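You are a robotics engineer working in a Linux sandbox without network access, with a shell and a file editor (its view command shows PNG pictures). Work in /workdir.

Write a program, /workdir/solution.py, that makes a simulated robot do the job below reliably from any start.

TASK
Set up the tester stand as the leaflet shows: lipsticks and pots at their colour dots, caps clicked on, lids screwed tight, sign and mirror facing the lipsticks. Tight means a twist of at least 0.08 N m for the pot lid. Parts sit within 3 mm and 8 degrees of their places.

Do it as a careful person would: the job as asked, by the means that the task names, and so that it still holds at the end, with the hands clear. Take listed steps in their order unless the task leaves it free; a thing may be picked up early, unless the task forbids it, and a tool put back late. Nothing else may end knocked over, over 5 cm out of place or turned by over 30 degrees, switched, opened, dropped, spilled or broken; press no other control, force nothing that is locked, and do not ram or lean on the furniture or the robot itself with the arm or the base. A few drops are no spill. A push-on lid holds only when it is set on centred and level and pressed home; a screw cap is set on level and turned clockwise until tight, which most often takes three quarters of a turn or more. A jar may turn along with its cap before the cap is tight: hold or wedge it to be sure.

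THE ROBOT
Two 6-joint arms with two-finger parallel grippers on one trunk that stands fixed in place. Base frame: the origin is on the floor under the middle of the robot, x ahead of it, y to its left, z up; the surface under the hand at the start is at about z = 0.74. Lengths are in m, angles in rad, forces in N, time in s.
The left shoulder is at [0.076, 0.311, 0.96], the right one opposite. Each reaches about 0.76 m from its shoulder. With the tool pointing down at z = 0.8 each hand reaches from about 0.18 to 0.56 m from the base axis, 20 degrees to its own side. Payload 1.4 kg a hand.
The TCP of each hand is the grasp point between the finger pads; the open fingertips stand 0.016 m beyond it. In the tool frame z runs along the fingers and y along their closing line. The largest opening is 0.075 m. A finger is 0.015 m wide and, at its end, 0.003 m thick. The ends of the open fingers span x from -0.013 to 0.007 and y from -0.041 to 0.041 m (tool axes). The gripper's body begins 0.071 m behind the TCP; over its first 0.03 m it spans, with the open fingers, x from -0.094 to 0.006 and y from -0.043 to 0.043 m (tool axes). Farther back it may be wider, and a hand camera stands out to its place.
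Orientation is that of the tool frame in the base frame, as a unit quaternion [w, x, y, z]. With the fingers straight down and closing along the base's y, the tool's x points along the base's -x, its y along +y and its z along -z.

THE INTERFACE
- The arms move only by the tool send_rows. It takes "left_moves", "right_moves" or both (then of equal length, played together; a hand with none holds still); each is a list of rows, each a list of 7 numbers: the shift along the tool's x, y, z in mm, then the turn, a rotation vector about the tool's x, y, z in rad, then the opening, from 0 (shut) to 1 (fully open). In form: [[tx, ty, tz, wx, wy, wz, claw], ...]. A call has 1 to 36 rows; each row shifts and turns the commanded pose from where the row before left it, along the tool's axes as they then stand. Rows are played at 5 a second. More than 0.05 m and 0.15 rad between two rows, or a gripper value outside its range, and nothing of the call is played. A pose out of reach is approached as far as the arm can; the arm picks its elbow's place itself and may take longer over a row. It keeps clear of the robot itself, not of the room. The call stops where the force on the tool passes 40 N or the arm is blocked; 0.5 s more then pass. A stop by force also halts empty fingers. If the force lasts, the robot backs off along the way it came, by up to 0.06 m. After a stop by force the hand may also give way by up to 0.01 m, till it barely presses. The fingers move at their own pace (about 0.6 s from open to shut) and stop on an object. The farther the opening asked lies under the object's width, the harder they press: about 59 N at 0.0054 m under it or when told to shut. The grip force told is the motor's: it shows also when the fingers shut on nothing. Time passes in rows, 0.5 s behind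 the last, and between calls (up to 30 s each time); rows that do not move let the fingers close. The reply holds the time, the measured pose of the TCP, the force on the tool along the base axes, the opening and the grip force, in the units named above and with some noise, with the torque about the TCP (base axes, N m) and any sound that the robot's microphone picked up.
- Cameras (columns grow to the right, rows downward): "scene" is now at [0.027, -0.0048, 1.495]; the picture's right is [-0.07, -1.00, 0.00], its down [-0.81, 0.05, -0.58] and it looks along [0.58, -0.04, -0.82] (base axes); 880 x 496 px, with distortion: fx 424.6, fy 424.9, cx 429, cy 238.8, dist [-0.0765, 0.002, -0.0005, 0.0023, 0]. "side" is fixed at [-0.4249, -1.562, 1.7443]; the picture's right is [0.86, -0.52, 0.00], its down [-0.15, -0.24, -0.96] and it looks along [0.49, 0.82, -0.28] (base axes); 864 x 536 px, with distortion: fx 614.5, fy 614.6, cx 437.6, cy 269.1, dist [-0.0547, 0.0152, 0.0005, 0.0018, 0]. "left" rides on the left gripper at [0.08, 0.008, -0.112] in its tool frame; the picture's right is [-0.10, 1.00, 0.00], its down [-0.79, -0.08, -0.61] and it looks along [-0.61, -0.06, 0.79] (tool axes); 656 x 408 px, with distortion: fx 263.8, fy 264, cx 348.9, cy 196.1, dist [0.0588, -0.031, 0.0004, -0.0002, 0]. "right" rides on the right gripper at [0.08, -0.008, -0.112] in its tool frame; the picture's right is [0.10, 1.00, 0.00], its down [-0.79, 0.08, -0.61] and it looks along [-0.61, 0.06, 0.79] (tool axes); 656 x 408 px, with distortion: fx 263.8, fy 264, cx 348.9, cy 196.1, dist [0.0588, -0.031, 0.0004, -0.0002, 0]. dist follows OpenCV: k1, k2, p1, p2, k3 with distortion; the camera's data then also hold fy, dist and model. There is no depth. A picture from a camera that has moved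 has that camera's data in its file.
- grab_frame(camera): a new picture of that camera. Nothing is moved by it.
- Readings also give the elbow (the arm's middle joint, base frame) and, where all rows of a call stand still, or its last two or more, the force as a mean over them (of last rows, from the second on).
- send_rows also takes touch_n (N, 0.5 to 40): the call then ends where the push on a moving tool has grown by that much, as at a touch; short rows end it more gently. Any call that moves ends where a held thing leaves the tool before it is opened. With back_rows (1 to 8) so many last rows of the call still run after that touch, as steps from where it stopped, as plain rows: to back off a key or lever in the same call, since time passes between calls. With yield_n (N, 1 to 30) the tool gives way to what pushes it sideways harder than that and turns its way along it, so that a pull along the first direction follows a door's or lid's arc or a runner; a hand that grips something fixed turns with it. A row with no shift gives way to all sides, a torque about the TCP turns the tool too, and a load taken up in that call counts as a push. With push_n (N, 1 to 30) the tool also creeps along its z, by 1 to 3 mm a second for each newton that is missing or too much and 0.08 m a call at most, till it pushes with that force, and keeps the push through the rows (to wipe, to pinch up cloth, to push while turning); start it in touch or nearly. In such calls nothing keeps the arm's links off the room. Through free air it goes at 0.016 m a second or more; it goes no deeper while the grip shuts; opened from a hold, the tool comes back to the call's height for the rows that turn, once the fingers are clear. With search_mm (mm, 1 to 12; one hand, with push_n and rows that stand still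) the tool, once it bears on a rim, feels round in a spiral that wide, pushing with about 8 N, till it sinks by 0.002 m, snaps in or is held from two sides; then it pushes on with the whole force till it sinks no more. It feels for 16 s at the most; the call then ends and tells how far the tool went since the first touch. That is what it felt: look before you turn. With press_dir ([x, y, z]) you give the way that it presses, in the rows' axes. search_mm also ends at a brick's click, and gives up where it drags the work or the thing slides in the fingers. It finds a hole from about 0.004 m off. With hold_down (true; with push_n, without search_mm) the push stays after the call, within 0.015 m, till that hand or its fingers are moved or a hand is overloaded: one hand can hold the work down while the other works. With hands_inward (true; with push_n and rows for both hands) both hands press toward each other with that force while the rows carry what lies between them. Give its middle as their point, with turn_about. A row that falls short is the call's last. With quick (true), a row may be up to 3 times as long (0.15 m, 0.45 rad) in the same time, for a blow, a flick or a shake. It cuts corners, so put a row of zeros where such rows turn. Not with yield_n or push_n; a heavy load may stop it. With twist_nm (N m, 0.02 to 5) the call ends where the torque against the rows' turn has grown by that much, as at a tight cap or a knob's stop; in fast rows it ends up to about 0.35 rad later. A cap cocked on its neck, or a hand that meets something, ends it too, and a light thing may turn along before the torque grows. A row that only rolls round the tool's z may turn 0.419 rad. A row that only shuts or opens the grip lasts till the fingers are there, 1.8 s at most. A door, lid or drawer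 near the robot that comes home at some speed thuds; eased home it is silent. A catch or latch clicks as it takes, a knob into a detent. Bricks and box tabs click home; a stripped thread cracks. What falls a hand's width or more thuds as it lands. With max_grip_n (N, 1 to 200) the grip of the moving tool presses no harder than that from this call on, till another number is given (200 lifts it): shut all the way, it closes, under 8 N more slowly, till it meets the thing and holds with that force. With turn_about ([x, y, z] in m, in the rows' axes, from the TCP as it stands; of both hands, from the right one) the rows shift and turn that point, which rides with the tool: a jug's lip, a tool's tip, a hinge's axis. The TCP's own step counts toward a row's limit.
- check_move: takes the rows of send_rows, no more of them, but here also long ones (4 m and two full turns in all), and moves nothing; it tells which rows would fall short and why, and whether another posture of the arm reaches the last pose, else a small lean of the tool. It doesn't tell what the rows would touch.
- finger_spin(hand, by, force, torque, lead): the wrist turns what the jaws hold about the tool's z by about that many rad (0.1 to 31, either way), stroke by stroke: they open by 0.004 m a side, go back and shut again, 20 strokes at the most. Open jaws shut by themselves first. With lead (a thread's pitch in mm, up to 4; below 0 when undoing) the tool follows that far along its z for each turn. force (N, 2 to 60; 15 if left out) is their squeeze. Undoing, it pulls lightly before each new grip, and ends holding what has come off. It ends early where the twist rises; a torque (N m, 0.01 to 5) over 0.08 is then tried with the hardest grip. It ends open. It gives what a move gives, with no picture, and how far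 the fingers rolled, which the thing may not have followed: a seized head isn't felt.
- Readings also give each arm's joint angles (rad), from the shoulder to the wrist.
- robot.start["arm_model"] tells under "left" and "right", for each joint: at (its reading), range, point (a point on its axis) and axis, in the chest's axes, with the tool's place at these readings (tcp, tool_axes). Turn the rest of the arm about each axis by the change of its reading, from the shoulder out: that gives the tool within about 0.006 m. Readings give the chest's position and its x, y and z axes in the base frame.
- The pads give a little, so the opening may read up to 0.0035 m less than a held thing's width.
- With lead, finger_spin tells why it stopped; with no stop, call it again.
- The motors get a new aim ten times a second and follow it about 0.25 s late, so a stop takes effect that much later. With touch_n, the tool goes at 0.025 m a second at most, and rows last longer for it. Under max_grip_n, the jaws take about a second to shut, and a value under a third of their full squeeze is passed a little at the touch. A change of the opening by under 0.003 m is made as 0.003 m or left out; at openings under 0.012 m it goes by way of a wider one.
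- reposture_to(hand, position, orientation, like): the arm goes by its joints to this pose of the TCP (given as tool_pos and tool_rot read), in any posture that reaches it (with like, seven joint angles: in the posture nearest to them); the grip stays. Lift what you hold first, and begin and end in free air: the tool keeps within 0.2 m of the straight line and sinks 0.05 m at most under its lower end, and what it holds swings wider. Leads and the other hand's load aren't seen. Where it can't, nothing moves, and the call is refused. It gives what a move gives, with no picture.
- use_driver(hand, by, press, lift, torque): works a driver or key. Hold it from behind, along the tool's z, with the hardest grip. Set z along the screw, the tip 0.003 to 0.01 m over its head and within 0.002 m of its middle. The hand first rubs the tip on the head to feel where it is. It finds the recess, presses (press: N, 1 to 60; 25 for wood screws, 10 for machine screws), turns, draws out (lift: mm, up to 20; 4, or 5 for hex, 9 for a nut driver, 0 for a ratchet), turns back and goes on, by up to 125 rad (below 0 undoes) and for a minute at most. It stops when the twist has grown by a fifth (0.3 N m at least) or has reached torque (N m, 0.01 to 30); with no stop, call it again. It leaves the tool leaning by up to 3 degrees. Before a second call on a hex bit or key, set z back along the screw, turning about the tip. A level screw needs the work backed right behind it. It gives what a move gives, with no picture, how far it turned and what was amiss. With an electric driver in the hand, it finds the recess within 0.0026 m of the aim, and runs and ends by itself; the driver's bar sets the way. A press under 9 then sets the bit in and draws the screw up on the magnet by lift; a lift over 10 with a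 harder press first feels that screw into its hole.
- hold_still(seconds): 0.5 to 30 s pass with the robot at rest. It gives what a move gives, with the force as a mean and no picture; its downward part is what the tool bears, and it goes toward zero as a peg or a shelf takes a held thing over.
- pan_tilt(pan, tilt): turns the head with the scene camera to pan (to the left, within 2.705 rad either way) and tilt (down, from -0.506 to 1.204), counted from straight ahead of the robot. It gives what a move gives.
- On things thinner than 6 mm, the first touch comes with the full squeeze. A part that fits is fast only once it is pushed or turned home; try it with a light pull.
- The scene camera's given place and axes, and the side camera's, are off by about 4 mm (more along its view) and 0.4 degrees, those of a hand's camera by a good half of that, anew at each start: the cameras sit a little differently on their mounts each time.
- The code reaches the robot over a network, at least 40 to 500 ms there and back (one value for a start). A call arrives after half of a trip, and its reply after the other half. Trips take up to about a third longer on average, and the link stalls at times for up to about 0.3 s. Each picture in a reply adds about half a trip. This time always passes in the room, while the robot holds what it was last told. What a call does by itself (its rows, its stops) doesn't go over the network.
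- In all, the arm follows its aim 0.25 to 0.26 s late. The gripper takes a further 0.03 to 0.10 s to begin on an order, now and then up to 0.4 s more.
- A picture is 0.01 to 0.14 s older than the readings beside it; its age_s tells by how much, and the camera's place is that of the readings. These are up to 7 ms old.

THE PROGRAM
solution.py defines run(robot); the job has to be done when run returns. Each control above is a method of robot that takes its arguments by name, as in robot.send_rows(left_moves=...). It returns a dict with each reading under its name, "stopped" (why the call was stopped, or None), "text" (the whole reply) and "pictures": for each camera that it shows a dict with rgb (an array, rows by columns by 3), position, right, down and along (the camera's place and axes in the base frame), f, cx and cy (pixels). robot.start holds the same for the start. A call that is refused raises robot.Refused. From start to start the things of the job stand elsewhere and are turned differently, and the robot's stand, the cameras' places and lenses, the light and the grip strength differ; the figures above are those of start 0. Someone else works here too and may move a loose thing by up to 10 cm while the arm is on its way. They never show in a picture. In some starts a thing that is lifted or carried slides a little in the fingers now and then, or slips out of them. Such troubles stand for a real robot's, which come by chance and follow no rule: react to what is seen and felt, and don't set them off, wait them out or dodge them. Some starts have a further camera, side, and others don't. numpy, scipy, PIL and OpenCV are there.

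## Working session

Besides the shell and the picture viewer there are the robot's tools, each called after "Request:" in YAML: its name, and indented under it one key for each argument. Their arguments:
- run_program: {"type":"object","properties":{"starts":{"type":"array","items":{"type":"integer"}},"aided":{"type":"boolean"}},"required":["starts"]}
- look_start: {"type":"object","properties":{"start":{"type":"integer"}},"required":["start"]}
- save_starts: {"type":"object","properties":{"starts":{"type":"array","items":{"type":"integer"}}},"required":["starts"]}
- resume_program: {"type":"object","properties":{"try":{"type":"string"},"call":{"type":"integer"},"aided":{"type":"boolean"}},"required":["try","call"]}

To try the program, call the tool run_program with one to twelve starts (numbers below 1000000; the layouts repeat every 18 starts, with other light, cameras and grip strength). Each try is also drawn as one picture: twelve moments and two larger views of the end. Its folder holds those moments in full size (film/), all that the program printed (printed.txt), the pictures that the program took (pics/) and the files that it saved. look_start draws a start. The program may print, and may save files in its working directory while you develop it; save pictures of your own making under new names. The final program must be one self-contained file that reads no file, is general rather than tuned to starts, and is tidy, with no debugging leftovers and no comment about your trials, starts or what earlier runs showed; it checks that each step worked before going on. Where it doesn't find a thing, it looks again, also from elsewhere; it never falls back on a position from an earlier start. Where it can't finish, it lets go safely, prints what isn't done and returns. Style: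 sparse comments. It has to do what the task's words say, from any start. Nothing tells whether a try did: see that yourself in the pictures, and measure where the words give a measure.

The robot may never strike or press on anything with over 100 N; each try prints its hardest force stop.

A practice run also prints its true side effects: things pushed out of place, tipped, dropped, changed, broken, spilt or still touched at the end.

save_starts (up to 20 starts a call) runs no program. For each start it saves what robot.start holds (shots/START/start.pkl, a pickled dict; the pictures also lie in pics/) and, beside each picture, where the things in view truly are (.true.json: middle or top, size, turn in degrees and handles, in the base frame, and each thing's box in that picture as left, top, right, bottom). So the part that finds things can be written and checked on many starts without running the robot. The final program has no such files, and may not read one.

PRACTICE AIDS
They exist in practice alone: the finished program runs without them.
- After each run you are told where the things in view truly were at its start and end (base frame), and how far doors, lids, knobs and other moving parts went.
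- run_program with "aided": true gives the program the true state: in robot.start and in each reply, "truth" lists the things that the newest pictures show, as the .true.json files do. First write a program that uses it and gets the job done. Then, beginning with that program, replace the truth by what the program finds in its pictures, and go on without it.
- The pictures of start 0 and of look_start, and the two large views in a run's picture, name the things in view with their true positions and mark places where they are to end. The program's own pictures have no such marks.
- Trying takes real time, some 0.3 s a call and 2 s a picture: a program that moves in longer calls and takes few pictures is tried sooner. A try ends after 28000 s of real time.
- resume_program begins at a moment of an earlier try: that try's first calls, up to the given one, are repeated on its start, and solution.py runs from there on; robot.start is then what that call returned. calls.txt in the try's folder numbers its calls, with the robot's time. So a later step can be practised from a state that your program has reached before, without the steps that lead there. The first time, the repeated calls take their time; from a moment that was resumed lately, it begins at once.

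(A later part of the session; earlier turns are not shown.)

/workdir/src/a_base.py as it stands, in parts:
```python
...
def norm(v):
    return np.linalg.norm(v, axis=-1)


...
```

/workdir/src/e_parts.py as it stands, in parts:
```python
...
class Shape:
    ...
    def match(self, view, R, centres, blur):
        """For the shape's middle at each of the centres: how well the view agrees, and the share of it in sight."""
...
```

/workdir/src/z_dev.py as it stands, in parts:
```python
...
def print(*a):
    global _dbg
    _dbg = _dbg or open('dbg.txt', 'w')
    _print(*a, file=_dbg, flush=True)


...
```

```bash
cd /workdir; cat src/k_hand.py src/h_cell.py
```

```text
# ---------------------------------------------------------------- picking up and setting down

class Hands(Cell):
    def descend(self, arm, depth, step=SLOW):
        if depth > 0:
            arm.line(shifted(arm.pose(), -depth * EZ), step)

    def release(self, arm, opening):
        """Takes the strain off the arm, opens the fingers and draws them back."""
        arm.relax()
        arm.held = None
        arm.grip(opening)
        T = arm.pose()
        for back in (0.04, 0.028, 0.015):
            if arm.joints(shifted(T, way_out(T) * back)) is not None:
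                return arm.line(shifted(T, way_out(T) * back))

    def see_hold(self, arm, suspicious=False):
        """Looks how the part sits in the fingers, in which it may have slid; returns the view."""
        part, view = arm.held, arm.look()
        if part.kind not in HOLDERS:
            if arm.last_seen:
                self.see_slide(arm, view, suspicious)
            if part.kind is not CAPS or not arm.last_seen:
                T, score = fit_shape(part.shape, view, view.tool @ arm.grasped, view.tool[:3, :3] @ arm.level,
                                     (0.004, 0.0003, 0.001), (0.004, 0.015, 0.004))
                print("hold", round(score, 2), (untwist(inv(view.tool) @ T @ inv(arm.hold)) * 1e3).round(1))
                arm.hold = inv(view.tool) @ T
        arm.last_seen, part.T = view, view.tool @ arm.hold
        return view

    def see_slide(self, arm, view, suspicious):
        shape, fall = arm.held.shape, unit(view.tool[2, :3] * (-1, 0, -1))
        slid, aside = np.array(list(itertools.product(range(-6, 21), range(-3, 4)))).T * MM
        middles = apply(arm.hold, shape.middle) + slid[:, None] * fall + aside[:, None] * np.cross(fall, EY)
        now, before = (shape.score([v], (v.tool @ arm.hold)[:3, :3], apply(v.tool, middles)) - 12 * np.abs(aside)
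                       for v in (view, arm.last_seen))
        best, stayed, was = now.argmax(), now[slid == 0].max(), before[slid == 0].max()
        gain = now[best] - stayed - max(before[best] - was, -0.02)
        if abs(slid[best]) > 3.5 * MM and gain > (0.14 if shape is CAP else 0.06):
            print("SLID", slid[best], aside[best], now[best], stayed, before[best], was, suspicious)
            if suspicious or stayed < 0.6 * was and now[best] > 0.85 * was:
                print("NOTE slide taken")
                arm.hold = arm.grasped = shifted(arm.hold, slid[best] * fall)

    def see_plate(self, arm):
        """Fits the outline of the held plate, which the camera sees edge on against the table."""
        view = arm.look()
        T, pinch = view.tool @ arm.grasped, frame(inv(arm.grasped)[:3, 3])
        edges, paints = arm.held.shape.outline(apply(inv(T), view.T[:3, 3]))
        edges = edges[(paints >= 0) & view.sees(apply(T, edges[:, :3]))]
        edges = np.c_[edges[:, :3] - pinch[:3, 3], edges[:, 3:6], -edges[:, 6:]]
        seen, _, share = fit_edges([(view, edges)], T @ pinch, T @ pinch, firmness((0.001, 0.0005, 0.002, 0.015, 0.04, 0.015)),
                                   (10, 8, 5, 3, 2, 1.5))
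        print("plate", round(share, 2), (untwist(inv(T @ pinch) @ seen) * 1e3).round(1))
        arm.hold = inv(view.tool) @ seen @ inv(pinch)

    def inspect(self, arm, part, seat, plan, thorough):
        """Looks closely at the part, in doubt from several sides; returns the plan as it then stands."""
        arm.opening = OPEN
        T, before = part.T @ plan[1].G, part.T
        self.attempt, height = T, TABLE + (0.125 if part.kind in HOLDERS else 0.088)
        self.travel(arm, arm.model(self.raised(arm, shifted(T, way_out(T) * 0.02), height), 0))
        views = [arm.look()]
        if thorough or self.table.in_sight(part, views[0].T[:3, 3]) < 0.7 or not self.table.spot(part, views):
            if not self.table.spot(part, self.look_round(arm, part, views)):
                raise Setback("the %s is not where it was" % part.kind.name)
        moved = untwist(inv(before) @ part.T)
        if norm(moved[:3]) > 0.003 or norm(moved[3:]) > 0.08 or arm.joints(part.T @ plan[1].G) is None:
            plan = Planner(self.table, arm, part).plan(seat)
        if not plan:
            raise Setback("the %s is out of reach" % part.kind.name)
        return plan

    def approach(self, arm, part, grasp, sure):
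        """Brings the open fingers round the part; unless it is sure to be there, gives up where it does not show."""
        arm.opening = grasp.opening
        T = self.attempt = part.T @ grasp.G
        self.travel(arm, shifted(T, way_out(T) * 0.045))
        for back in (0.02, 0, 0.018, 0):
            if arm.line(shifted(part.T @ grasp.G, way_out(T) * back), learn=back > 0):
                raise Setback("the hand was stopped near the " + part.kind.name)
            if not self.table.sharpen(part, arm.look()) and not sure:
                print("NOTE doubt")
                return False
            miss = untwist(inv(arm.pose()) @ part.T @ grasp.G)
            if not back: print("miss", (miss * 1e3).round(1))
            if norm(miss[:3]) < 3 * MM:
                break
        return True

    def draw_plate(self, arm, T):
        """Tips the plate toward the slant of the fingers as they close, and draws it out of its holder."""
        slant = T[:3, 2] * (1, 1, 0)
        arm.line(shifted(arm.pose(), -0.022 * slant), CREEP)
        arm.grip(0, THE_SIGN.squeeze)
        print("pinch", arm.width, (arm.pose() - T)[:3, 3], arm.force)
        for _ in range(2):
            arm.line(shifted(T, 0.032 * EZ - 0.04 * slant), CREEP)
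            print("drawn", (arm.pose() - T)[:3, 3], arm.width, arm.force)
            if arm.pose()[2, 3] > T[2, 3] + 0.018:
                break

    def take(self, arm, part, seat, plan):
        """Grasps and lifts the part; returns the plan as it stands after a close look."""
        for thorough in (False, True):
            plan = self.inspect(arm, part, seat, plan, thorough)
            grasp = plan[1]
            print("take", part.kind.name, round(plan[0], 2), plan[3], "lean", np.degrees(np.arctan2(-grasp.square[2, 0], -grasp.square[2, 2])).round(), "skew", grasp.skew, grasp.opening, grasp.height)
            if self.approach(arm, part, grasp, thorough):
                break
        miss = untwist(inv(arm.pose()) @ part.T @ grasp.G)
        if part.kind in HOLDERS:
            self.draw_plate(arm, part.T @ grasp.G)
        width = arm.grip(0, 200 if part.kind in HOLDERS else part.kind.squeeze)
        print("width", width, arm.reply[arm.name + "_gripper_force"])
        if not max(grasp.width - 0.0045, 0.0015) < width < grasp.width + 0.002:
            self.release(arm, grasp.opening)
            raise Setback("the grip missed the " + part.kind.name)
        part.seat, arm.held, arm.hold = None, part, twist(miss * (1, 0, 1, 0, 1, 0)) @ inv(grasp.square)
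        up = unit(arm.pose()[2, :3] * (1, 0, 1))
        arm.grasped, arm.level, arm.last_seen = arm.hold, np.c_[np.cross(EY, up), EY, up], None
        self.see_hold(arm)
        arm.line(shifted(arm.pose(), 0.018 * EZ), learn=True)
        return plan

    def holds_on(self, arm):
        return arm.held and arm.grip(0, arm.held.kind.squeeze) > 0.002

    def put_aside(self, arm):
        """Empties the hand; a part that it still holds is set down at a free spot, level as it is."""
        if self.holds_on(arm):
            part, R = arm.held, (arm.pose() @ arm.hold)[:3, :3]
            R = min((rot(np.cross(way, EZ)) @ R for way in (*R.T, *-R.T) if way[2] > 0.5), key=lambda level: norm(rotvec(level @ R.T)))
            spot = Planner(self.table, arm, part).free_spots()[0]
            goals = [posed(part.shape, spot + part.shape.height(R) * EZ, rot(spin * EZ) @ R) for spin in SPINS]
            self.set_down(arm, min(goals, key=lambda goal: awkwardness(arm, goal @ inv(arm.hold)) or 9))
        arm.held = None

    def set_down(self, arm, goal):
        part = arm.held
        self.travel(arm, shifted(goal, 0.018 * EZ) @ inv(arm.hold))
        arm.line(shifted(goal, -2.5 * MM * EZ) @ inv(arm.hold))
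        print("down", (untwist(inv(goal) @ arm.pose() @ arm.hold) * 1e3).round(1))
        self.release(arm, round(arm.width + 0.013, 3))
        part.T = goal


# ---------------------------------------------------------------- moving and looking

SAFE = TABLE + 0.135
LOOSE = (0.05, 0.05, 0.05, 0.2, 0.2, 0.2)
# azimuth from the arm's own direction, tilt, roll (degrees), distance, place along the stand
SIGHTS = ((0, 10, 0, 0.16, 0), (0, 10, 55, 0.13, 0.05), (25, 25, -40, 0.13, -0.05), (-25, 25, -70, 0.13, 0.04),
          (0, 35, 20, 0.17, -0.03))
# place ahead of the mat's middle and outward from it, azimuth
SURVEY = ((-0.24, 0, 0), (-0.1, 0.04, 25), (-0.08, -0.08, -20), (0.02, -0.07, 20), (0.03, 0.06, -25))
# further places, ahead of the robot and toward the arm's side
OUTSKIRTS = ((0.26, 0.42), (0.26, 0.17), (0.24, -0.05), (0.36, -0.22), (0.48, -0.02), (0.6, 0.02), (0.72, 0.15), (0.72, 0.35))


class Cell:
    """The robot, moving over the table and looking at it."""

    def __init__(self, robot):
        self.robot = robot
        self.arms = {name: Arm(robot, name) for name in ("left", "right")}
        self.active, self.table, self.attempt, self.head = None, None, None, np.eye(4)
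        self.stands, self.sightings = [], {arm: [] for arm in self.arms.values()}
        self.surveys = {arm: itertools.count() for arm in self.arms.values()}

    def outline(self, arm):
        points = hand_points(arm.opening)
        return np.vstack([points, apply(arm.hold, arm.held.shape.hull)]) if arm.held else points

    def raised(self, arm, T, height):
        """Joints for T lifted until hand and load are this high."""
        for _ in range(2):
            q = arm.nearest(shifted(T, max(0, height - apply(T, self.outline(arm))[:, 2].min()) * EZ))
            T = arm.model(q, 0)
        return q

    def route(self, arm, T):
        """Joint targets for the lowest way to T that passes well over everything."""
        goal = arm.nearest(T)
        obstacles, points = self.table.obstacles(arm.held) if self.table else [], self.outline(arm)
        options = []
        for height in TABLE + np.array([0.06, 0.085, 0.11, 0.135, 0.17] if self.table else [0.17]):
            up, over = self.raised(arm, arm.pose(), height), self.raised(arm, T, height)
            count = int(np.abs(over - up).max() / 0.25) + 1
            across = [self.raised(arm, arm.model(up + (over - up) * i / count, 0), height) for i in range(1, count)]
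            way = [up, *across, over]
            gap = min(clearance(apply(arm.model(a + (b - a) * t, 0), points), obstacles, 0.018)
                      for a, b in zip(way, way[1:]) for t in (0, 0.25, 0.5, 0.75, 1))
            options.append((gap, way))
            if gap >= 0.018:
                break
        path = [arm.q]
        for q in max(options, key=lambda option: option[0])[1] + [goal]:
            if np.abs(q - path[-1]).max() > 0.012:
                path.append(q)
        return path[1:-1] + [goal]

    def travel(self, arm, T):
        if self.active not in (None, arm):
            self.park(self.active)
        self.active = arm
        if arm.calls > 8:
            arm.anchor()
        stopped = arm.drive(self.route(arm, T), FAST)
        if stopped:
            raise Setback("the arm was stopped on its way: " + stopped)

    def park(self, arm):
        self.active = arm
        self.travel(arm, frame((0.24, -0.52 * arm.side, 0.97), pointing(-0.8 * arm.side, 0.1)))
        self.active = None

    def overview(self):
        if self.active:
            self.park(self.active)
        view = View(self.robot.grab_frame(camera="scene")["pictures"]["scene"])
        view.T = self.head @ view.T
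        return view

    def locate_stand(self):
        for pan, tilt in ((-0.08, 1.0), (0.1, 1.1), (-0.25, 0.9)):
            if pan != -0.08 or not self.table:
                self.robot.pan_tilt(pan=pan, tilt=tilt)
            view = self.overview()
            T = find_stand(view)
            if T is None:
                continue
            if not self.table:
                self.head = flattened(T) @ inv(T)
                view.T = self.head @ view.T
                self.table = Table(flattened(T))
            self.table.place_stand(T)
            self.table.see_fixtures(view)
            return view
        raise Setback("the stand is not to be seen")

    def facing(self, arm, target, azimuth=0.0, tilt=0.0, roll=0.0, distance=0.13):
        """A reachable pose from which the hand camera sees the target clear of the fingers."""
        radial = heading(target - arm.base)
        for more in np.radians(np.arange(0, 50, 5)):
            R = pointing(radial + azimuth, tilt + more, roll)
            T = frame(target - R[:, 2] * distance, R)
            T = shifted(T, max(0, SAFE - apply(T, self.outline(arm))[:, 2].min()) * EZ)
            q = arm.joints(T)
            if q is not None and min(arm.room(q), clearance(apply(T, self.outline(arm)), self.table.obstacles())) > 0.015:
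                return T
        return None

    def look_round(self, arm, part, views):
        """Adds two clear views of the part from sides that differ from those of the views at hand."""
        poses = [self.facing(arm, part.middle(), azimuth, tilt, roll, 0.1)
                 for azimuth, tilt, roll in itertools.product((-0.5, 0, 0.5), (0, 0.5), (-1.5, -0.7, 0, 0.7, 1.5))]
        eyes = [(T, (T @ arm.mount)[:3, 3]) for T in poses if T is not None]

        def merit(eye):
            ray = unit(eye - part.middle())
            novelty = min(norm(ray - unit(view.T[:3, 3] - part.middle())) for view in views)
            return 2 * self.table.in_sight(part, eye) + min(novelty, 0.7) + 0.5 * ray[2]

        for _ in range(2 * bool(eyes)):
            self.travel(arm, max(eyes, key=lambda pair: merit(pair[1]))[0])
            views = views + [arm.look()]
        return views

    def sight_fingers(self, arm):
        self.travel(arm, frame((0.3, -0.25 * arm.side, 0.93), pointing(0, -0.15)))
        view = arm.look()
        seen, H, share = fit_fingers(view)
        if share > 0.6:
            self.sightings[arm].append(sighting(None, view, seen, H, (2e-4, 2e-4, 2e-4, 5e-3, 5e-3, 5e-3)))

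    def sight_stand(self, arm, sights):
        """Looks at the stand from several sides and calibrates the arm on it."""
        stand, sightings, seen_count = self.table.stand, self.sightings[arm], 0
        self.stands.append(stand)
        for azimuth, tilt, roll, distance, along in sights:
            T = self.facing(arm, apply(stand, np.array([along, 0, 0.03])), *np.radians((azimuth, tilt, roll)), distance)
            if T is None:
                continue
            self.travel(arm, T)
            view = arm.look()
            for slide in (24, 55) if len(sightings) > 2 else (55,):
                seen, H, share = fit_stand(view, stand, LOOSE, slide)
                if share > 0.6:
                    sightings.append(sighting(len(self.stands) - 1, view, seen, H, (3e-4,) * 3 + (1e-3,) * 3))
                    misfit = calibrate(arm, sightings, self.stands)
                    print(arm.name, round(share, 2), (untwist(inv(stand) @ seen) * 1e3).round(1), misfit.round(0))
                    seen_count += misfit[-1] < 15
                    break
        return seen_count

    def survey(self, arm, kinds, views, places=()):
        """Looks over the arm's side of the table, each time from elsewhere, and finds these kinds of parts anew."""
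        mat, views, count = self.table.mats[arm.side > 0], list(views), next(self.surveys[arm])
        sights = [(mat[:3, 3] + (ahead, -outward * arm.side, 0.01), azimuth) for ahead, outward, azimuth in SURVEY]
        sights += [(np.r_[place[:2], TABLE + 0.01], azimuth) for place in places for azimuth in (-20, 20)[count % 2:]]
        arm.opening = OPEN
        for k, (target, azimuth) in enumerate(sights):
            roll = (0, 0.8, -0.8)[count % 3] * (-1) ** k
            T = self.facing(arm, target, np.radians(azimuth) * arm.side, roll=roll, distance=0.15)
            if T is not None:
                self.travel(arm, T)
                views.append(arm.look())
        keep_views(views)
        self.table.identify(views, kinds)

    def see_stand(self, view):
        """The stand's pose in this view's own terms."""
        view = view.copy()
        for part in self.table.parts:
            if (part.T[:3, 3] - view.T[:3, 3]) @ view.T[:3, 2] > 0.02:
                part.hide(view)
        for slide in (0, 12):
            T, _, share = fit_stand(view, self.table.stand, (0.004, 0.004, 0.002, 0.005, 0.005, 0.02), slide)
            if share > 0.55:
                print("stand", round(share, 2), (untwist(inv(self.table.stand) @ T) * 1e3).round(1))
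                self.table.place_stand(T)
                return T
        raise Setback("the stand is not where it was")
```

```bash
cd /workdir; cat dg.py; python dg.py 040_start3 504 560 2>&1 | cut -c1-160 | head -90; python dg.py 040_start8 83 125 | cut -c1-160 | head -50
```

```text
import sys,glob,re
d=glob.glob(f'/workdir/runs/{sys.argv[1]}*')[0];a,b=int(sys.argv[2]),int(sys.argv[3]);n=0
for l in open(d+'/dbg.txt'):
    m=re.match(r'=====.* call (\d+)',l)
    if m: n=int(m[1])
    if a<=n<=b and not l.startswith(('STATE','stand 0','SHORT')+tuple(sys.argv[4:])): print(re.sub(r'(\d\.\d{3})\d+',r'\1',re.sub(' +',' ',l.rstrip()))[:150])
===== pink lipstick left call 504 1090.3
spot 1 pink lipstick 0.46 0.46 [3. 1. 0.]
take pink lipstick 0.95 True lean 0.0 skew 0.0 0.033 0.023
sharpen 0.46 1.0 [-1.360 -0.359 0.034]
sharpen 0.44 1.0 [ 0.064 -0.077 0.142]
miss [-0.7 -0.6 0.3 0.9 1.6 -3. ]
width 0.017 16.3
hold 0.33 [-1.3 -0. -0.2 -0.1 0.9 0. ]
hold 0.45 [ 1.1 0. 0.1 0.1 0.7 -0. ]
 touch [ 0.7 -1.9 -3.1] [-166. -105. -3.] [-0.2 0.2 2.2] 0.017
 shoved [-1.5 0.3 -0.5] [-154. -94. -4.] [-0.2 0.1 -1.6] 0.017
 shoved [-6.4 8.6 -1.2] [-125. -78. 1.] [-1.2 -0.5 9.4] 0.017
RETRY
hold 0.44 [ 0.7 -0. 0.1 -0. -2.8 0. ]
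 touch [ 1. -3.1 -1.8] [-168. -107. -2.] [-0.3 -1. 1.9] 0.017
 shoved [-5.8 6.8 0. ] [-135. -82. -2.] [ 2.7 -2.7 -1.9] 0.017
 shoved [-3.9 6.8 -1.1] [-136. -90. -3.] [-1.7 0.6 5.9] 0.017
RETRY
hold 0.41 [-1. 0.1 -0.1 0.3 3.3 -0. ]
 touch [ 3.1 -4.8 -0.7] [-169. -110. -2.] [ 0. -0.4 2.4] 0.017
 shoved [-4.7 5.1 0.4] [-136. -82. -2.] [ 3. -4.5 -0.3] 0.017
 shoved [-4.2 7. -0.8] [-129. -84. -2.] [-1.9 1. 7.4] 0.017
RETRY
hold 0.46 [ 1.1 -0.1 0.1 -0.4 -4.4 0. ]
 touch [ 0.6 -1.3 -1.9] [-169. -107. -3.] [-0.1 -2. 2.5] 0.017
 shoved [-5.2 6.6 0.6] [-139. -84. -2.] [ 0.3 -0.7 -2.2] 0.017
 shoved [-5.7 8.7 -1. ] [-133. -82. -1.] [-0.4 0.5 7.6] 0.017
RETRY
hold 0.44 [-1.1 0. -0.2 0.2 4.3 -0. ]
 touch [ 1.5 -3.4 -1.6] [-168. -107. -5.] [ 0.7 -0.1 2.1] 0.017
 shoved [-4.2 4.9 0.2] [-137. -82. -5.] [ 1.3 -0.2 -2.6] 0.017
 shoved [-4.1 5.1 -1.1] [-136. -85. 2.] [-1.3 1.4 8.6] 0.017
RETRY
SETBACK in fit: the pink lipstick does not go in
hold 0.42 [-0.5 -0. -0.1 -0.2 0.2 0. ]
 touch [ 0.9 -4.2 -1.9] [-171. -109. -1.] [-0.8 -0.3 2.4] 0.017
 shoved [-1.4 0.1 1.1] [-158. -98. -3.] [ 0.4 -0.5 -3.2] 0.017
 shoved [-6. 8.9 -0.2] [-127. -83. -0.] [-1.7 2.2 8.7] 0.017
RETRY
hold 0.46 [ 0.6 0. 0.1 0.1 -0.3 -0. ]
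 touch [ 1.2 -3.5 -2. ] [-171. -109. -6.] [-1.2 0. 1.8] 0.017
 shoved [-4.9 5.7 0.4] [-135. -83. -4.] [ 0.6 0.3 -3.4] 0.017
 shoved [-5. 5.9 -1.2] [-134. -85. 1.] [-2.9 0.6 10.1] 0.017
RETRY
hold 0.44 [-0.2 -0. -0. -0.2 0.2 0. ]
 touch [ 1.9 -4. -1.8] [-166. -107. -8.] [-1. -0.6 3.6] 0.017
 shoved [-2.5 -0.7 0.7] [-152. -92. -10.] [ 1.3 -0.3 -3. ] 0.017
 shoved [-2.4 3.6 -0.8] [-137. -93. 0.] [-1.7 1.2 7.8] 0.017
RETRY
hold 0.43 [ 0.3 0. 0.1 0.1 -0.8 -0. ]
 touch [ 1. -1.7 -1.8] [-166. -106. -4.] [-0.2 0.1 2.1] 0.017
 shoved [-2.5 -0.2 -0.9] [-162. -96. -1.] [ 3.5 -5. -2.4] 0.017
 shoved [-6.9 10. -1. ] [-128. -79. 3.] [-1.8 0.1 8.5] 0.017
RETRY
hold 0.43 [-0.2 0. -0. 0. 0.8 -0. ]
 touch [ 2.4 -4.1 -1.3] [-168. -110. 2.] [ 0.7 -0.3 1.6] 0.017
 shoved [-6.2 7.4 0.3] [-127. -80. -4.] [ 1.6 -4.1 -1.2] 0.017
 shoved [-6.6 10.5 -1.3] [-117. -78. 1.] [-2.3 2. 9.1] 0.017
RETRY
SETBACK in fit: the pink lipstick does not go in
SETBACK the pink lipstick does not go in call 581
down [-0.6 1.7 -1.5 10.7 -1.4 0.1]
moving
found sign 0.54 [0.615 0.239 0.796 ] [0. 0. 1.]
found red lipstick 0.57 [0.489 0.215 0.78 ] [0. 0. 1.]
found pink lipstick 0.48 [0.309 0.299 0.774] [0. 0. 1.]
found orange lipstick 0.54 [0.438 0.342 0.78 ] [0. 0. 1.]
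found brown lipstick 0.48 [0.396 0.211 0.78 ] [0. 0. 1.]
found cap 0.82 [0.584 0.328 0.756] [0.54 0.84 0. ]
found cap 0.8 [0.527 0.232 0.756] [ 0.54 -0.84 0. ]
found cap 0.71 [0.548 0.27 0.767] [0. 0. 1.]
found cap 0.66 [0.593 0.177 0.756] [-0.98 0.22 0. ]
found cap 0.61 [0.474 0.134 0.756] [-0.87 -0.5 0. ]
===== blue pot right call 83 176.0
spot 1 blue pot 0.56 0.57 [ 0. -1. 0.]
take blue pot 0.63 True lean 0.0 skew 0.0 0.05 0.023
sharpen 0.49 1.0 [ 0.400 -0.481 0.043]
sharpen 0.4 1.0 [-0.364 0.692 0.091]
miss [ -0.1 -1.3 -0.1 0.7 2.9 -22.6]
width 0.035 26.0
hold 0.31 [-3.1 0. -0.2 0.2 1.1 0. ]
hold 0.27 [ 1. -0. 0.1 -0.2 -0.7 0. ]
 touch [ 2.4 1.1 -2.3] [ 90. -103. -5.] [1.5 0.5 1.4] 0.035
 shoved [-15.4 -14.8 0.4] [ 28. -47. -3.] [ 2.6 1.2 -1.5] 0.035
 shoved [-14.7 -14.1 -3. ] [ 31. -47. -4.] [ 0.1 -1.1 7.5] 0.035
RETRY
hold 0.28 [ 0. -0. -0.1 -0. -0.6 -0.1]
 touch [ 2.7 0.9 -2. ] [ 84. -107. -3.] [ 1.3 -0.4 1.6] 0.035
 shoved [-14.5 -14.4 -0.2] [ 27. -47. -5.] [ 2.3 2.9 -2. ] 0.035
 shoved [-15. -13. -3.3] [ 33. -49. -5.] [-1. -1.5 7. ] 0.035
RETRY
hold 0.28 [-0.1 0. 0.1 -0. 0.5 0.1]
 touch [ 4. 2.5 -1.3] [ 88. -105. -2.] [-0.1 0.8 1.7] 0.035
 shoved [-14.5 -14.2 0.5] [ 26. -44. -13.] [ 3.5 0.9 -0.9] 0.035
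 shoved [-13. -12.3 -3. ] [ 35. -48. 8.] [-1.5 -1.4 7.2] 0.035
RETRY
hold 0.31 [-0.1 0. 0.1 -0. 0.3 0.1]
 touch [ 3. 0.4 -1.4] [ 90. -113. -5.] [ 0.9 -0.6 0.5] 0.035
 shoved [-14. -14.3 0.7] [ 35. -50. -4.] [-0.2 -0.1 -2.6] 0.035
 shoved [-14.4 -12.8 -2.8] [ 39. -51. -4.] [ 2. -1.5 10.3] 0.035
RETRY
hold 0.27 [ 0.2 -0. -0.1 0. -0.2 -0.2]
 touch [ 3.3 2.7 -1.8] [ 92. -111. -1.] [ 0.6 -0.1 1. ] 0.035
 shoved [-14. -13.5 -0.1] [ 30. -45. -2.] [-0.2 0.2 -2.6] 0.035
 shoved [-15.5 -12.7 -3.4] [ 35. -47. 0.] [-0.7 -2.1 7.7] 0.035
RETRY
SETBACK in fit: the blue pot does not go in
hold 0.27 [ 0.1 0.1 0. 0. -0.2 0.1]
 touch [ 2.9 1.1 -1.2] [ 93. -112. 0.] [0.7 0.6 1. ] 0.035
 shoved [-16.1 -14.9 -0.9] [ 26. -42. -9.] [-4.6 -1.7 0. ] 0.035
 shoved [-15.1 -13.4 -3.6] [ 36. -44. 5.] [-0.8 -2. 7. ] 0.035
RETRY
hold 0.27 [-0.2 -0. 0. 0. 0.1 -0.1]
 touch [ 2.5 2. -1.8] [ 93. -108. -1.] [1.4 0.4 1.5] 0.035
 shoved [-14.6 -13.7 0.1] [ 33. -46. -7.] [-0.4 -0.2 -2.6] 0.035
 shoved [-14.3 -12.1 -3.1] [ 39. -49. 5.] [ 1.1 -1.1 8.1] 0.035
RETRY
hold 0.26 [ 0.2 -0. 0. -0. -0.3 0. ]
 touch [ 4.1 4. -1.8] [ 92. -105. 0.] [-0.3 0.7 0.9] 0.035
 shoved [-15.1 -13.3 -0.6] [ 27. -40. -1.] [ 3.7 1.5 -2.4] 0.035
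 shoved [-13.2 -11.6 -3.6] [ 32. -45. -1.] [-1.8 -2.5 9. ] 0.035
RETRY
hold 0.26 [-0. -0. -0. 0. 0.1 -0.1]
```

```bash
cd /workdir; cat src/b_arm.py; diff old/v38/l_fit.py src/l_fit.py | head -90
```

```text
# ---------------------------------------------------------------- arms

UPPER, FORE, ELBOW = 0.264, np.hypot(0.245, 0.06), np.arctan2(0.06, 0.245)
WRIST_TO_TCP = frame((0.1663, 0, -0.044), rot(np.pi / 2 * EY))
Q_LOW = np.array([-2.2, -1.48, 0.56, -1.49, 0.09, -2.0])
Q_HIGH = np.array([2.2, 2.0, 2.98, 1.49, 3.05, 2.0])
Q_MIDDLE = np.array([0.3, 0.65, 1.4, 0.9, 1.57, 0])
LAG = np.array([[-5.5, -26, -20, -17, -14, -14], [5.5, 20, 12, 17, 14, 14]]) * 1e-3
STIFFNESS = np.array([90, 90, 90, 10, 10, 10])
BACKLASH = np.array([3.5, 1.1, 0.3, 0.6, 1.9, 1.3]) * 1e-3
# joint offsets, joint gains, shift of the tool, lean of the shoulder, shift and turn of the camera
CALIBRATION_MEAN = np.array([0, 10, -10, 8, 0, 0, 0, 6, -1, -7, -1, 3, 2, 0, 0, 2, -15, 0, 0, 0, -2, 2, 1]) * 1e-3
CALIBRATION_SIGMA = np.array([12, 10, 18, 48, 32, 36, 4, 6, 5, 4, 5, 3, 6, 6, 2, 7, 7, 2, 3, 3, 4, 4, 4]) * 1e-3
OPEN = 0.075
FAST, SLOW, CREEP = 0.036, 0.012, 0.004


def forward(side, q):
    T = frame((0.06, -0.3 * side, 0.96), rot(side * q[0] * EZ)) @ frame(0.02 * EX, rot(q[1] * EY))
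    T = T @ frame(UPPER * EZ, rot((q[2] - np.pi / 2) * EY)) @ frame((0.245, 0, 0.06), rot(q[3] * EY))
    return T @ frame(0.074 * EX, rot(side * (np.pi / 2 - q[4]) * EZ) @ rot(side * q[5] * EX)) @ WRIST_TO_TCP


def backward(side, T):
    wrist = T @ inv(WRIST_TO_TCP)
    w = wrist[:3, 3] - (0.06, -0.3 * side, 0.96)
    azimuth = heading(w)
    R = rot(-azimuth * EZ) @ wrist[:3, :3]
    pitch, yaw = np.arctan2(-R[2, 0], R[0, 0]), np.arcsin(np.clip(R[1, 0], -1, 1))
    roll = np.arctan2(-R[1, 2], R[1, 1])
    x, z = np.hypot(w[0], w[1]) - 0.02 - 0.074 * np.cos(pitch), w[2] + 0.074 * np.sin(pitch)
    d = np.hypot(x, z)
    if not 0.08 < d < UPPER + FORE:
        return None
    shoulder = np.arctan2(x, z) - np.arccos((UPPER ** 2 + d * d - FORE ** 2) / (2 * UPPER * d))
    elbow = np.pi + ELBOW - np.arccos((UPPER ** 2 + FORE ** 2 - d * d) / (2 * UPPER * FORE))
    return np.array([side * azimuth, shoulder, elbow, pitch - shoulder - elbow + np.pi / 2,
                     np.pi / 2 - side * yaw, side * roll])


class Arm:
    """Joint-wise control that takes out the joints' friction, on a model calibrated by the hand camera."""

    def __init__(self, robot, name):
        self.robot, self.name = robot, name
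        self.side = s = -1 if name == "left" else 1
        self.base = np.array([0.06, -0.3 * s, 0])
        axes = np.array([[0.0973 * s, 0.9953, 0], [-0.7869, 0.0769 * s, -0.6123], [-0.6094, 0.0596 * s, 0.7907]])
        self.nominal_mount = frame((0.08, -0.008 * s, -0.112), rot(rotvec(axes.T)))
        self.tune(CALIBRATION_MEAN)
        self.lag, self.snaps = LAG.copy(), 0
        self.read(robot.start)
        self.command, self.aim, self.opening = self.q, forward(s, self.q), self.width
        self.held, self.calls = None, 0

    def read(self, reply):
        self.reply = reply
        self.snaps += "heard: snap" in reply["text"]
        self.width = reply[self.name + "_gripper_width"]
        self.force = np.array(reply[self.name + "_force"])
        q, p = np.delete(reply[self.name + "_joint angles"], 2), reply[self.name + "_tool_pos"]
        self.q = gauss_newton(lambda y: np.r_[(forward(self.side, y)[:3, 3] - p) * 4, y - q], q, 1)[0]

    def drag(self):
        return np.tanh((self.command - self.q) / 0.005)

    def tune(self, x):
        lean, middle = frame(R=rot(np.r_[x[15:17], 0])), forward(self.side, Q_MIDDLE)[:3, 3]
        self.shoulder = shifted(lean, middle + x[12:15] - apply(lean, forward(self.side, Q_MIDDLE + x[:6])[:3, 3]))
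        self.x, self.mount = x, self.nominal_mount @ twist(x[17:])

    def model(self, q, drag):
        return self.shoulder @ forward(self.side, q + self.x[:6] + self.x[6:12] * (q - Q_MIDDLE) - BACKLASH * drag)

    def pose(self):
        return self.model(self.q, self.drag())

    def joints(self, T):
        """The readings at which the tool truly has this pose, or None if it is out of reach."""
        q = backward(self.side, inv(self.shoulder) @ T)
        if q is None:
            return None
        q = (q - self.x[:6] + self.x[6:12] * Q_MIDDLE) / (1 + self.x[6:12])
        return q if (q > Q_LOW).all() and (q < Q_HIGH).all() else None

    def room(self, q):
        """How far the hand is from the robot's own body, as the robot reckons it."""
        T = forward(self.side, q)
        if T[0, 3] > 0.4:
            return 0.05
        points = np.vstack([apply(T, hand_points(0.03)), apply(forward(self.side, np.r_[q[:5], 0]), WRIST_POINTS)])
        return clearance(points, [ROBOT_PLATE, solid(frame(self.base + (-0.04, 0, 0.9)), (0.16, 0.1, 0.35))], 0.05)

    def nearest(self, T):
        """Joints that bring the TCP to its place in T, with the least outward lean that this takes."""
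        axis = unit(np.cross(T[:3, 3] - self.base, EZ))
        for lean in np.arange(0, 0.9, 0.015):
            q = self.joints(frame(T[:3, 3], rot(axis * lean) @ T[:3, :3]))
            if q is not None:
                return q
        raise Setback("a pose is out of reach")

    def send(self, commands, **options):
        """Plays one row for each joint command."""
        for first in range(0, len(commands), 36):
            chunk = commands[first:first + 36]
            rows = []
            for q in chunk:
                row = np.round(untwist(inv(self.aim) @ forward(self.side, q)), 4)
                self.aim = self.aim @ twist(row)
                rows.append([*np.round(row * (1e3, 1e3, 1e3, 1, 1, 1), 4).tolist(), min(self.opening / OPEN, 1.0)])
            try:
                reply = self.robot.send_rows(**{self.name + "_moves": rows}, **options)
            except self.robot.Refused as refusal:
                self.anchor()
                return str(refusal)
            self.command, self.calls = chunk[-1], self.calls + 1
            self.read(reply)
            if reply["stopped"] or "out of reach" in reply["text"]:
                self.anchor()
                return reply["stopped"] or "the arm fell short"
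        return None

    def anchor(self):
        """Makes the command known again after the robot has changed it by itself."""
        self.command = np.clip(self.q, Q_LOW - 0.2 * np.eye(6)[2], Q_HIGH)
        self.aim, self.calls = forward(self.side, self.command), 0
        with contextlib.suppress(self.robot.Refused):
            self.read(self.robot.reposture_to(
                hand=self.name, position=self.aim[:3, 3].tolist(), like=np.insert(self.command, 2, 0).tolist(),
                orientation=np.roll(Rotation.from_matrix(self.aim[:3, :3]).as_quat(), 1).tolist()))

    def between(self, a, b, step, ease):
        A, B = forward(self.side, a), forward(self.side, b)
        rows = max(norm(B[:3, 3] - A[:3, 3]) / step, norm(rotvec(A[:3, :3].T @ B[:3, :3])) / min(0.12, step * 8),
                   np.abs(b - a).max() / 0.16, 1e-3)
        at = np.linspace(0, 1, int(np.ceil(rows)) + 1)[1:]
        if ease:
            at = np.r_[at[:-1], 1 - at[0] * np.array([0.45, 0.15, 0.03, 0] if step == FAST else [0.3, 0])]
        return [a + (b - a) * t for t in at]

    def load(self, q):
        """How much more than usual each joint's friction is; the shoulder's grows with the reach."""
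        return 1 + 2.3 * (norm((forward(self.side, q) @ inv(WRIST_TO_TCP))[:2, 3] - self.base[:2]) - 0.35) * np.eye(6)[1]

    def drive(self, path, step, learn=False, **options):
        """Goes through joint targets; each joint is commanded ahead by what its friction takes, which can be
        learned from a slow move through free air."""
        commands, run = [self.command], np.zeros(6)
        last, lead = self.q, self.command - self.q
        for i, q in enumerate(path):
            ahead = np.where(np.abs(q - last) > 1e-4, np.where(q > last, self.lag[1], self.lag[0]) * self.load(q), lead)
            if step < FAST and np.abs(ahead - lead).max() > 0.01:
                commands += self.between(commands[-1], last + ahead, 0.03, False)
            commands += self.between(commands[-1], q + ahead, step, i == len(path) - 1 and step > CREEP)
            run = np.where(run * (q - last) < 0, 0, run) + q - last
            last, lead = q, ahead
        stopped = self.send(commands[1:], **options)
        if learn and not stopped:
            change = np.clip((self.command - self.q) / self.load(self.q) - self.lag, -0.008, 0.008)
            self.lag = np.clip(self.lag + 0.35 * np.array([run < -0.006, run > 0.006]) * change, LAG - 0.7 * LAG[1], LAG + 0.7 * LAG[1])
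        return stopped

    def move(self, poses, step=FAST, **options):
        stopped = self.drive([self.nearest(T) for T in poses], step, **options)
        if stopped:
            raise Setback("the arm was stopped: " + stopped)

    def line(self, T, step=SLOW, **options):
        """Goes straight to T; joints that would hardly move are left alone."""
        start = self.pose()
        d = untwist(inv(start) @ T)
        count = int(norm(d[:3]) / 0.03 + norm(d[3:]) / 0.3) + 1
        path = np.array([self.nearest(start @ twist(d * i / count)) for i in range(1, count + 1)])
        path = np.where(np.ptp(path, axis=0) < 0.006, path[-1], path)
        change = path - (self.q - BACKLASH * self.drag())
        change[:, np.abs(change).max(0) < (0.002, 0.002, 0.002, 0.002, 0.002, 0.008)] = 0
        return self.drive(self.q + change, step, **options)

    def wrist_step(self, shift):
        """The turn of the wrist that moves the held part's foot sideways by this much; the shoulder keeps it level."""
        ways = np.eye(6)[[1, 3, 4]]
        J = np.stack([((self.model(self.q + 1e-4 * way, 0) - self.model(self.q, 0)) @ self.hold)[:3, 3] / 1e-4 for way in ways], 1)
        return np.linalg.solve(J, shift) @ ways

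    def push(self, force):
        """Bears on what the tool touches with this force, without the soft wrist giving way."""
        J = np.stack([(self.model(self.q + 1e-4 * way, 0) - self.model(self.q, 0))[:3, 3] / 1e-4 for way in np.eye(6)])
        give = J @ force / STIFFNESS
        return self.send(self.between(self.command, self.q + give + np.clip(give, *self.lag), SLOW, True))

    def relax(self):
        self.send(self.between(self.command, self.q + np.clip(self.command - self.q, *self.lag / 2), 0.02, False))

    def grip(self, opening, force=200, rows=1):
        self.opening = opening
        self.send([self.command] * rows, max_grip_n=force)
        return self.width

    def look(self):
        for _ in range(3):
            view = View(self.robot.grab_frame(camera=self.name)["pictures"][self.name])
            if norm(untwist(inv(view.T) @ forward(self.side, self.q) @ self.nominal_mount)[3:]) < 0.009:
                break
            print("moving")
            self.send([self.command])
        view.q, view.drag, view.width = self.q, self.drag(), self.width
        view.tool = self.pose()
        view.T = view.tool @ self.mount
        view.hide_fingers()
        return view


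14,15c14,15
<     def look(self):
<         self.T = self.job.see_stand(self.job.see_hold(self.arm) if self.arm.held else self.arm.look()) @ self.rim
---
>     def look(self, suspicious=False):
>         self.T = self.job.see_stand(self.job.see_hold(self.arm, suspicious) if self.arm.held else self.arm.look()) @ self.rim
45c45,46
<                 gap = clearance(apply(mouth.at(-6, turn=tip), hand_points(round(arm.width, 3))), obstacles, 0.007)
---
>                 T = mouth.at(-6, turn=tip)
>                 gap = min(clearance(apply(T, hand_points(round(arm.width, 3))), obstacles, 0.007), arm.room(arm.joints(T)) - 0.015)
54,55c55,56
<         for short in (3.5, 3.5, 5.5, 2, 4.5, 3):
<             mouth.look()
---
>         for tries, short in enumerate((3.5, 3.5, 5.5, 2, 4.5)):
>             mouth.look(tries > 0)
59,62c60,62
<             if mouth.height() > -2.2:
<                 shove, down = arm.wrist_step(0.85 * arm.width * side), arm.nearest(mouth.at(-5, turn=tip)) - arm.nearest(mouth.at(0, turn=tip))
<                 arm.send([arm.command + a * shove + b * down
<                           for a, b in ((0.4, 0), (0.7, 0), (1, 0), (1, 0), (1, 0.5), (1, 1), (1, 1), (0.5, 1), (0.2, 1))])
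---
>             shove = arm.wrist_step((0.008 + arm.width / 2) * side)
>             for way in [(-2, 1)], [(-7, 1), (-7, 0.2)]:
>                 arm.drive([arm.nearest(mouth.at(up, -short * side, tip)) + share * shove for up, share in way], CREEP)
64c64
<             if mouth.height() < -2.2:
---
>             if mouth.height() < -2.2 and norm(mouth.offset()[:2]) < 6:
68c68
<                 if mouth.height() < -0.6 * reach:
---
>                 if mouth.height() < -0.6 * reach and norm(mouth.offset()[:2]) < 5:
71c71
<             arm.move([shifted(arm.pose(), 0.01 * EZ), mouth.at(18, -3.5 * side, tip)], SLOW)
---
>             arm.move([shifted(arm.pose(), (8 - min(mouth.height(), 0)) * MM * EZ), mouth.at(18, -3.5 * side, tip)], SLOW)
78c78
<         along, side = end * mouth.T[:3, 0], -mouth.T[:3, 1]
---
>         along, side = end * mouth.T[:3, 0], -self.table.stand[:3, 1]
80c80
<         for short in (4, 5, 3, 6, 2, 4):
---
>         for short, onward in ((3, 5), (4, 7), (2, 9), (5.5, 7), (1, 11), (4, 9)):
89c89
<             arm.move([mouth.at(-5, aside, dip + tip)], CREEP)
---
>             arm.move([mouth.at(-8, aside, dip + tip)], CREEP)
91,94c91,93
<             shove = arm.wrist_step(0.014 * side)
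<             way = [(-5, -5, dip + tip, 1), (-7, -5, dip + tip / 2, 0.7), (-10, -5, dip, 0.3), (-10, -5, dip, 0)]
<             for up, back, turn, share in way:
<                 arm.drive([arm.nearest(mouth.at(up, back * along, turn)) + share * shove], CREEP)
---
>             shove = arm.wrist_step(0.012 * side)
>             for up, turn, share in ((-8, dip + tip, 1), (-9, dip + tip / 2, 0.7), (-11, dip, 0.3), (-11, dip, 0)):
>                 arm.drive([arm.nearest(mouth.at(up, -5 * along, turn)) + share * shove], CREEP)
96,101c95,100
<             if mouth.height() < -5:
<                 arm.move([mouth.at(-11, 4 * along, dip)], CREEP)
<                 mouth.report("end")
<                 arm.move([mouth.at(-13, 3 * along, dip / 2), mouth.at(-15, 2 * along)], CREEP)
<                 mouth.report("level")
<                 arm.move([mouth.at(-seat.depth / MM - 3)], CREEP)
---
>             if mouth.height() < -5.5 and abs(mouth.offset() @ side) < 5.5:
>                 shove = arm.wrist_step(onward * MM * along)
>                 for up, turn in ((-12, dip), (-14, dip / 2), (-16, 0 * dip)):
>                     arm.drive([arm.nearest(mouth.at(up, turn=turn)) + shove], CREEP)
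>                     mouth.report("end")
>                 arm.move([mouth.at(-seat.depth / MM - 4)], CREEP)
103c102
<                 if (arm.pose() @ arm.hold - mouth.T)[2, 3] < -0.009:
---
>                 if (arm.pose() @ arm.hold - mouth.T)[2, 3] < -0.012 and mouth.height() < -12 and abs(mouth.offset() @ side) < 5.5:
116c115
<         for _ in range(4):
---
>         for tries in range(4):
118c117
<             mouth.look()
---
>             mouth.look(tries > 0)
151a151
>             gone = arm.width < 0.031
152a153,155
>             if gone:
>                 self.table.sitter(seat).seat = None
```

```bash
cd /workdir; cat > ins.py <<'E'
import sys,glob,re
import numpy as np
for pat in sys.argv[1:]:
  for d in sorted(glob.glob(f'/workdir/runs/{pat}*')):
    cur=None;out=[]
    for l in open(d+'/dbg.txt'):
        m=re.match(r'===== (.*) (left|right) call (\d+)',l)
        if m: cur=m[1];call=m[3];first=True;continue
        if cur is None or not ('lipstick' in cur or 'pot' == cur[-3:] or 'cup' in cur):continue
        m=re.match(r'\s+(touch|shoved|end) \[(.*?)\] \[(.*?)\] \[(.*?)\]',l)
        if m:
            o=np.array(m[2].split(),float);t=np.array(m[3].split(),float);f=np.array(m[4].split(),float)
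            if m[1]=='touch':
                side=np.cross(t*(1,1,0),(0,0,1));side/=np.linalg.norm(side);lat=np.cross((0,0,1),side)
                out.append('\n%s %-6s %4s'%(d[-11:].replace('start',''),cur[:3]+cur[-3:],call))
            out.append(' %s(%.1f %.1f %.1f F%.0f)'%(m[1][0],o@side,o@lat,o[2],f[2]))
        if l.startswith('RETRY'):out.append(' X')
    print(''.join(out))
E
python ins.py 038_start0 038_start1 038_start2 038_start6 | cut -c1-130
```

```text
/038_0 blupot   82 t(-3.3 0.2 -1.5 F2) s(-1.4 0.3 -6.8 F2) e(-0.4 1.6 -14.3 F0)
/038_0 yelpot  103 t(-2.1 -0.3 -1.9 F2) s(-0.6 -1.1 -6.4 F1) e(-0.5 -0.9 -12.7 F0)
/038_0 grepot  124 t(-3.3 -2.4 -0.7 F3) s(-0.9 -0.4 -7.4 F1) e(0.2 -1.1 -12.2 F1)
/038_0 broick  582 t(-3.8 -1.3 -0.8 F2) s(-0.5 -1.4 -7.4 F1) e(0.3 -1.4 -13.9 F0)
/038_0 purick  604 t(-5.1 0.2 -0.5 F4) s(-1.1 -0.2 -8.9 F1) e(1.1 -0.9 -11.4 F-2)
/038_0 pinick  625 t(-2.1 -1.0 -2.3 F2) e(0.4 -0.8 -13.9 F-1)
/038_0 oraick  645 t(-2.7 -0.6 -0.8 F5) s(-1.0 -0.5 -8.3 F2) e(1.5 -1.1 -13.7 F-1)
/038_0 redick  666 t(-2.0 -1.1 -0.4 F2) s(-0.1 0.1 -8.4 F2) e(0.4 0.3 -9.5 F-2)

/038_1 blupot   82 t(-1.2 0.5 -1.9 F2) s(-1.1 -0.9 -7.9 F1) e(-0.4 0.6 -12.6 F1)
/038_1 yelpot  121 t(-4.1 -1.9 0.9 F5) s(-0.9 -1.4 -7.0 F2) e(0.3 -2.0 -12.6 F1)
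/038_1 grepot  142 t(-3.7 -0.3 2.7 F5) s(-0.4 -0.6 1.9 F9) X
/038_1 grepot  142 t(-4.5 2.2 2.2 F4) s(-0.5 0.9 1.5 F6) X
/038_1 grepot  142 t(-5.4 -0.7 2.9 F5) s(1.5 -1.9 -7.4 F1) e(1.2 -1.8 -10.6 F-1)
/038_1 swacup  401 t(-1.4 0.2 -2.1 F2) s(-0.3 -0.6 -7.5 F2) e(-0.9 0.7 -13.0 F2)
/038_1 broick  422 t(-1.9 -1.4 -0.6 F2) s(-1.2 0.2 -8.3 F2) e(-0.0 1.0 -11.6 F0)
/038_1 purick  445 t(-5.1 1.0 0.4 F2) s(-1.4 0.9 -6.2 F1) e(-0.9 0.5 -13.6 F0)
/038_1 pinick  466 t(-2.4 -1.7 0.1 F4) s(-0.2 0.1 -12.0 F3) e(2.2 -0.4 -10.0 F-2)

/038_2 blupot   82 t(-3.3 1.9 0.1 F4) s(-0.2 0.3 -6.5 F1) e(-0.1 1.8 -13.3 F1)
/038_2 yelpot  103 t(-2.6 -0.2 0.5 F5) s(-0.1 0.2 -6.6 F1) e(0.0 -0.1 -12.2 F2)
/038_2 grepot  124 t(-3.0 -0.9 -0.4 F4) s(-0.4 -0.1 -7.6 F0) e(1.3 -0.2 -11.9 F-1)
/038_2 swacup  356 t(-0.2 2.5 -3.2 F4) e(0.4 1.8 -13.1 F2)
/038_2 broick  376 t(-4.1 -0.4 -0.2 F2) s(-1.5 0.8 -9.3 F1) e(0.5 -0.8 -8.8 F2)
/038_2 purick  399 t(-2.0 1.1 -1.6 F2) s(-1.1 1.4 -7.3 F3) e(0.3 1.5 -14.2 F1)
/038_2 pinick  420 t(-5.2 -0.7 0.4 F4) s(-1.7 0.6 -9.0 F2) e(-1.1 0.3 -15.1 F7)
/038_2 oraick  441 t(-4.0 -0.0 -0.7 F3) s(-1.5 0.1 -8.1 F2) e(-0.6 -0.0 -13.6 F1)
/038_2 redick  462 t(-3.1 0.1 -1.0 F2) s(-2.5 -0.3 -1.9 F8) X
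/038_2 redick  462 t(-3.7 0.3 -0.8 F4) s(-2.5 1.4 -2.1 F9) X
/038_2 redick  462 t(-6.1 -0.5 -0.2 F5) s(-6.1 0.2 -0.6 F9) X
/038_2 redick  462 t(-1.5 0.7 -1.6 F3) s(0.0 1.6 -8.1 F2) e(0.3 0.9 -14.9 F1)

/038_6 blupot   82 t(-1.4 -1.2 -0.4 F4) s(-0.8 0.2 -5.8 F2) e(-0.1 0.9 -13.3 F0)
/038_6 yelpot  103 t(-3.3 -1.5 -0.4 F5) s(0.0 -1.0 -5.1 F2) e(0.6 -1.5 -13.7 F-1)
/038_6 grepot  128 t(-1.6 -2.3 0.7 F4) s(0.2 -0.1 -6.8 F1) e(0.4 -0.5 -13.0 F0)
/038_6 swacup  399 t(0.2 -0.0 -3.1 F1) e(-0.5 0.4 -12.9 F3)
/038_6 broick  423 t(-3.4 -1.3 -0.3 F1) s(-2.0 0.3 -6.5 F1) e(-0.9 -0.2 -11.9 F-0)
/038_6 purick  447 t(-2.1 -0.5 -2.6 F2) e(-1.7 -0.9 -14.1 F0)
/038_6 pinick  467 t(-3.9 1.3 0.3 F3) s(-1.5 -0.6 -6.7 F1) e(-1.0 0.7 -12.2 F0)
/038_6 oraick  488 t(-3.4 1.5 -0.1 F2) s(-1.3 0.8 -6.4 F1) e(-0.9 0.1 -13.9 F1)
/038_6 redick  509 t(-2.5 -0.2 -0.7 F4) s(0.2 -0.4 -9.2 F2) e(0.6 0.7 -11.7 F-1)
```

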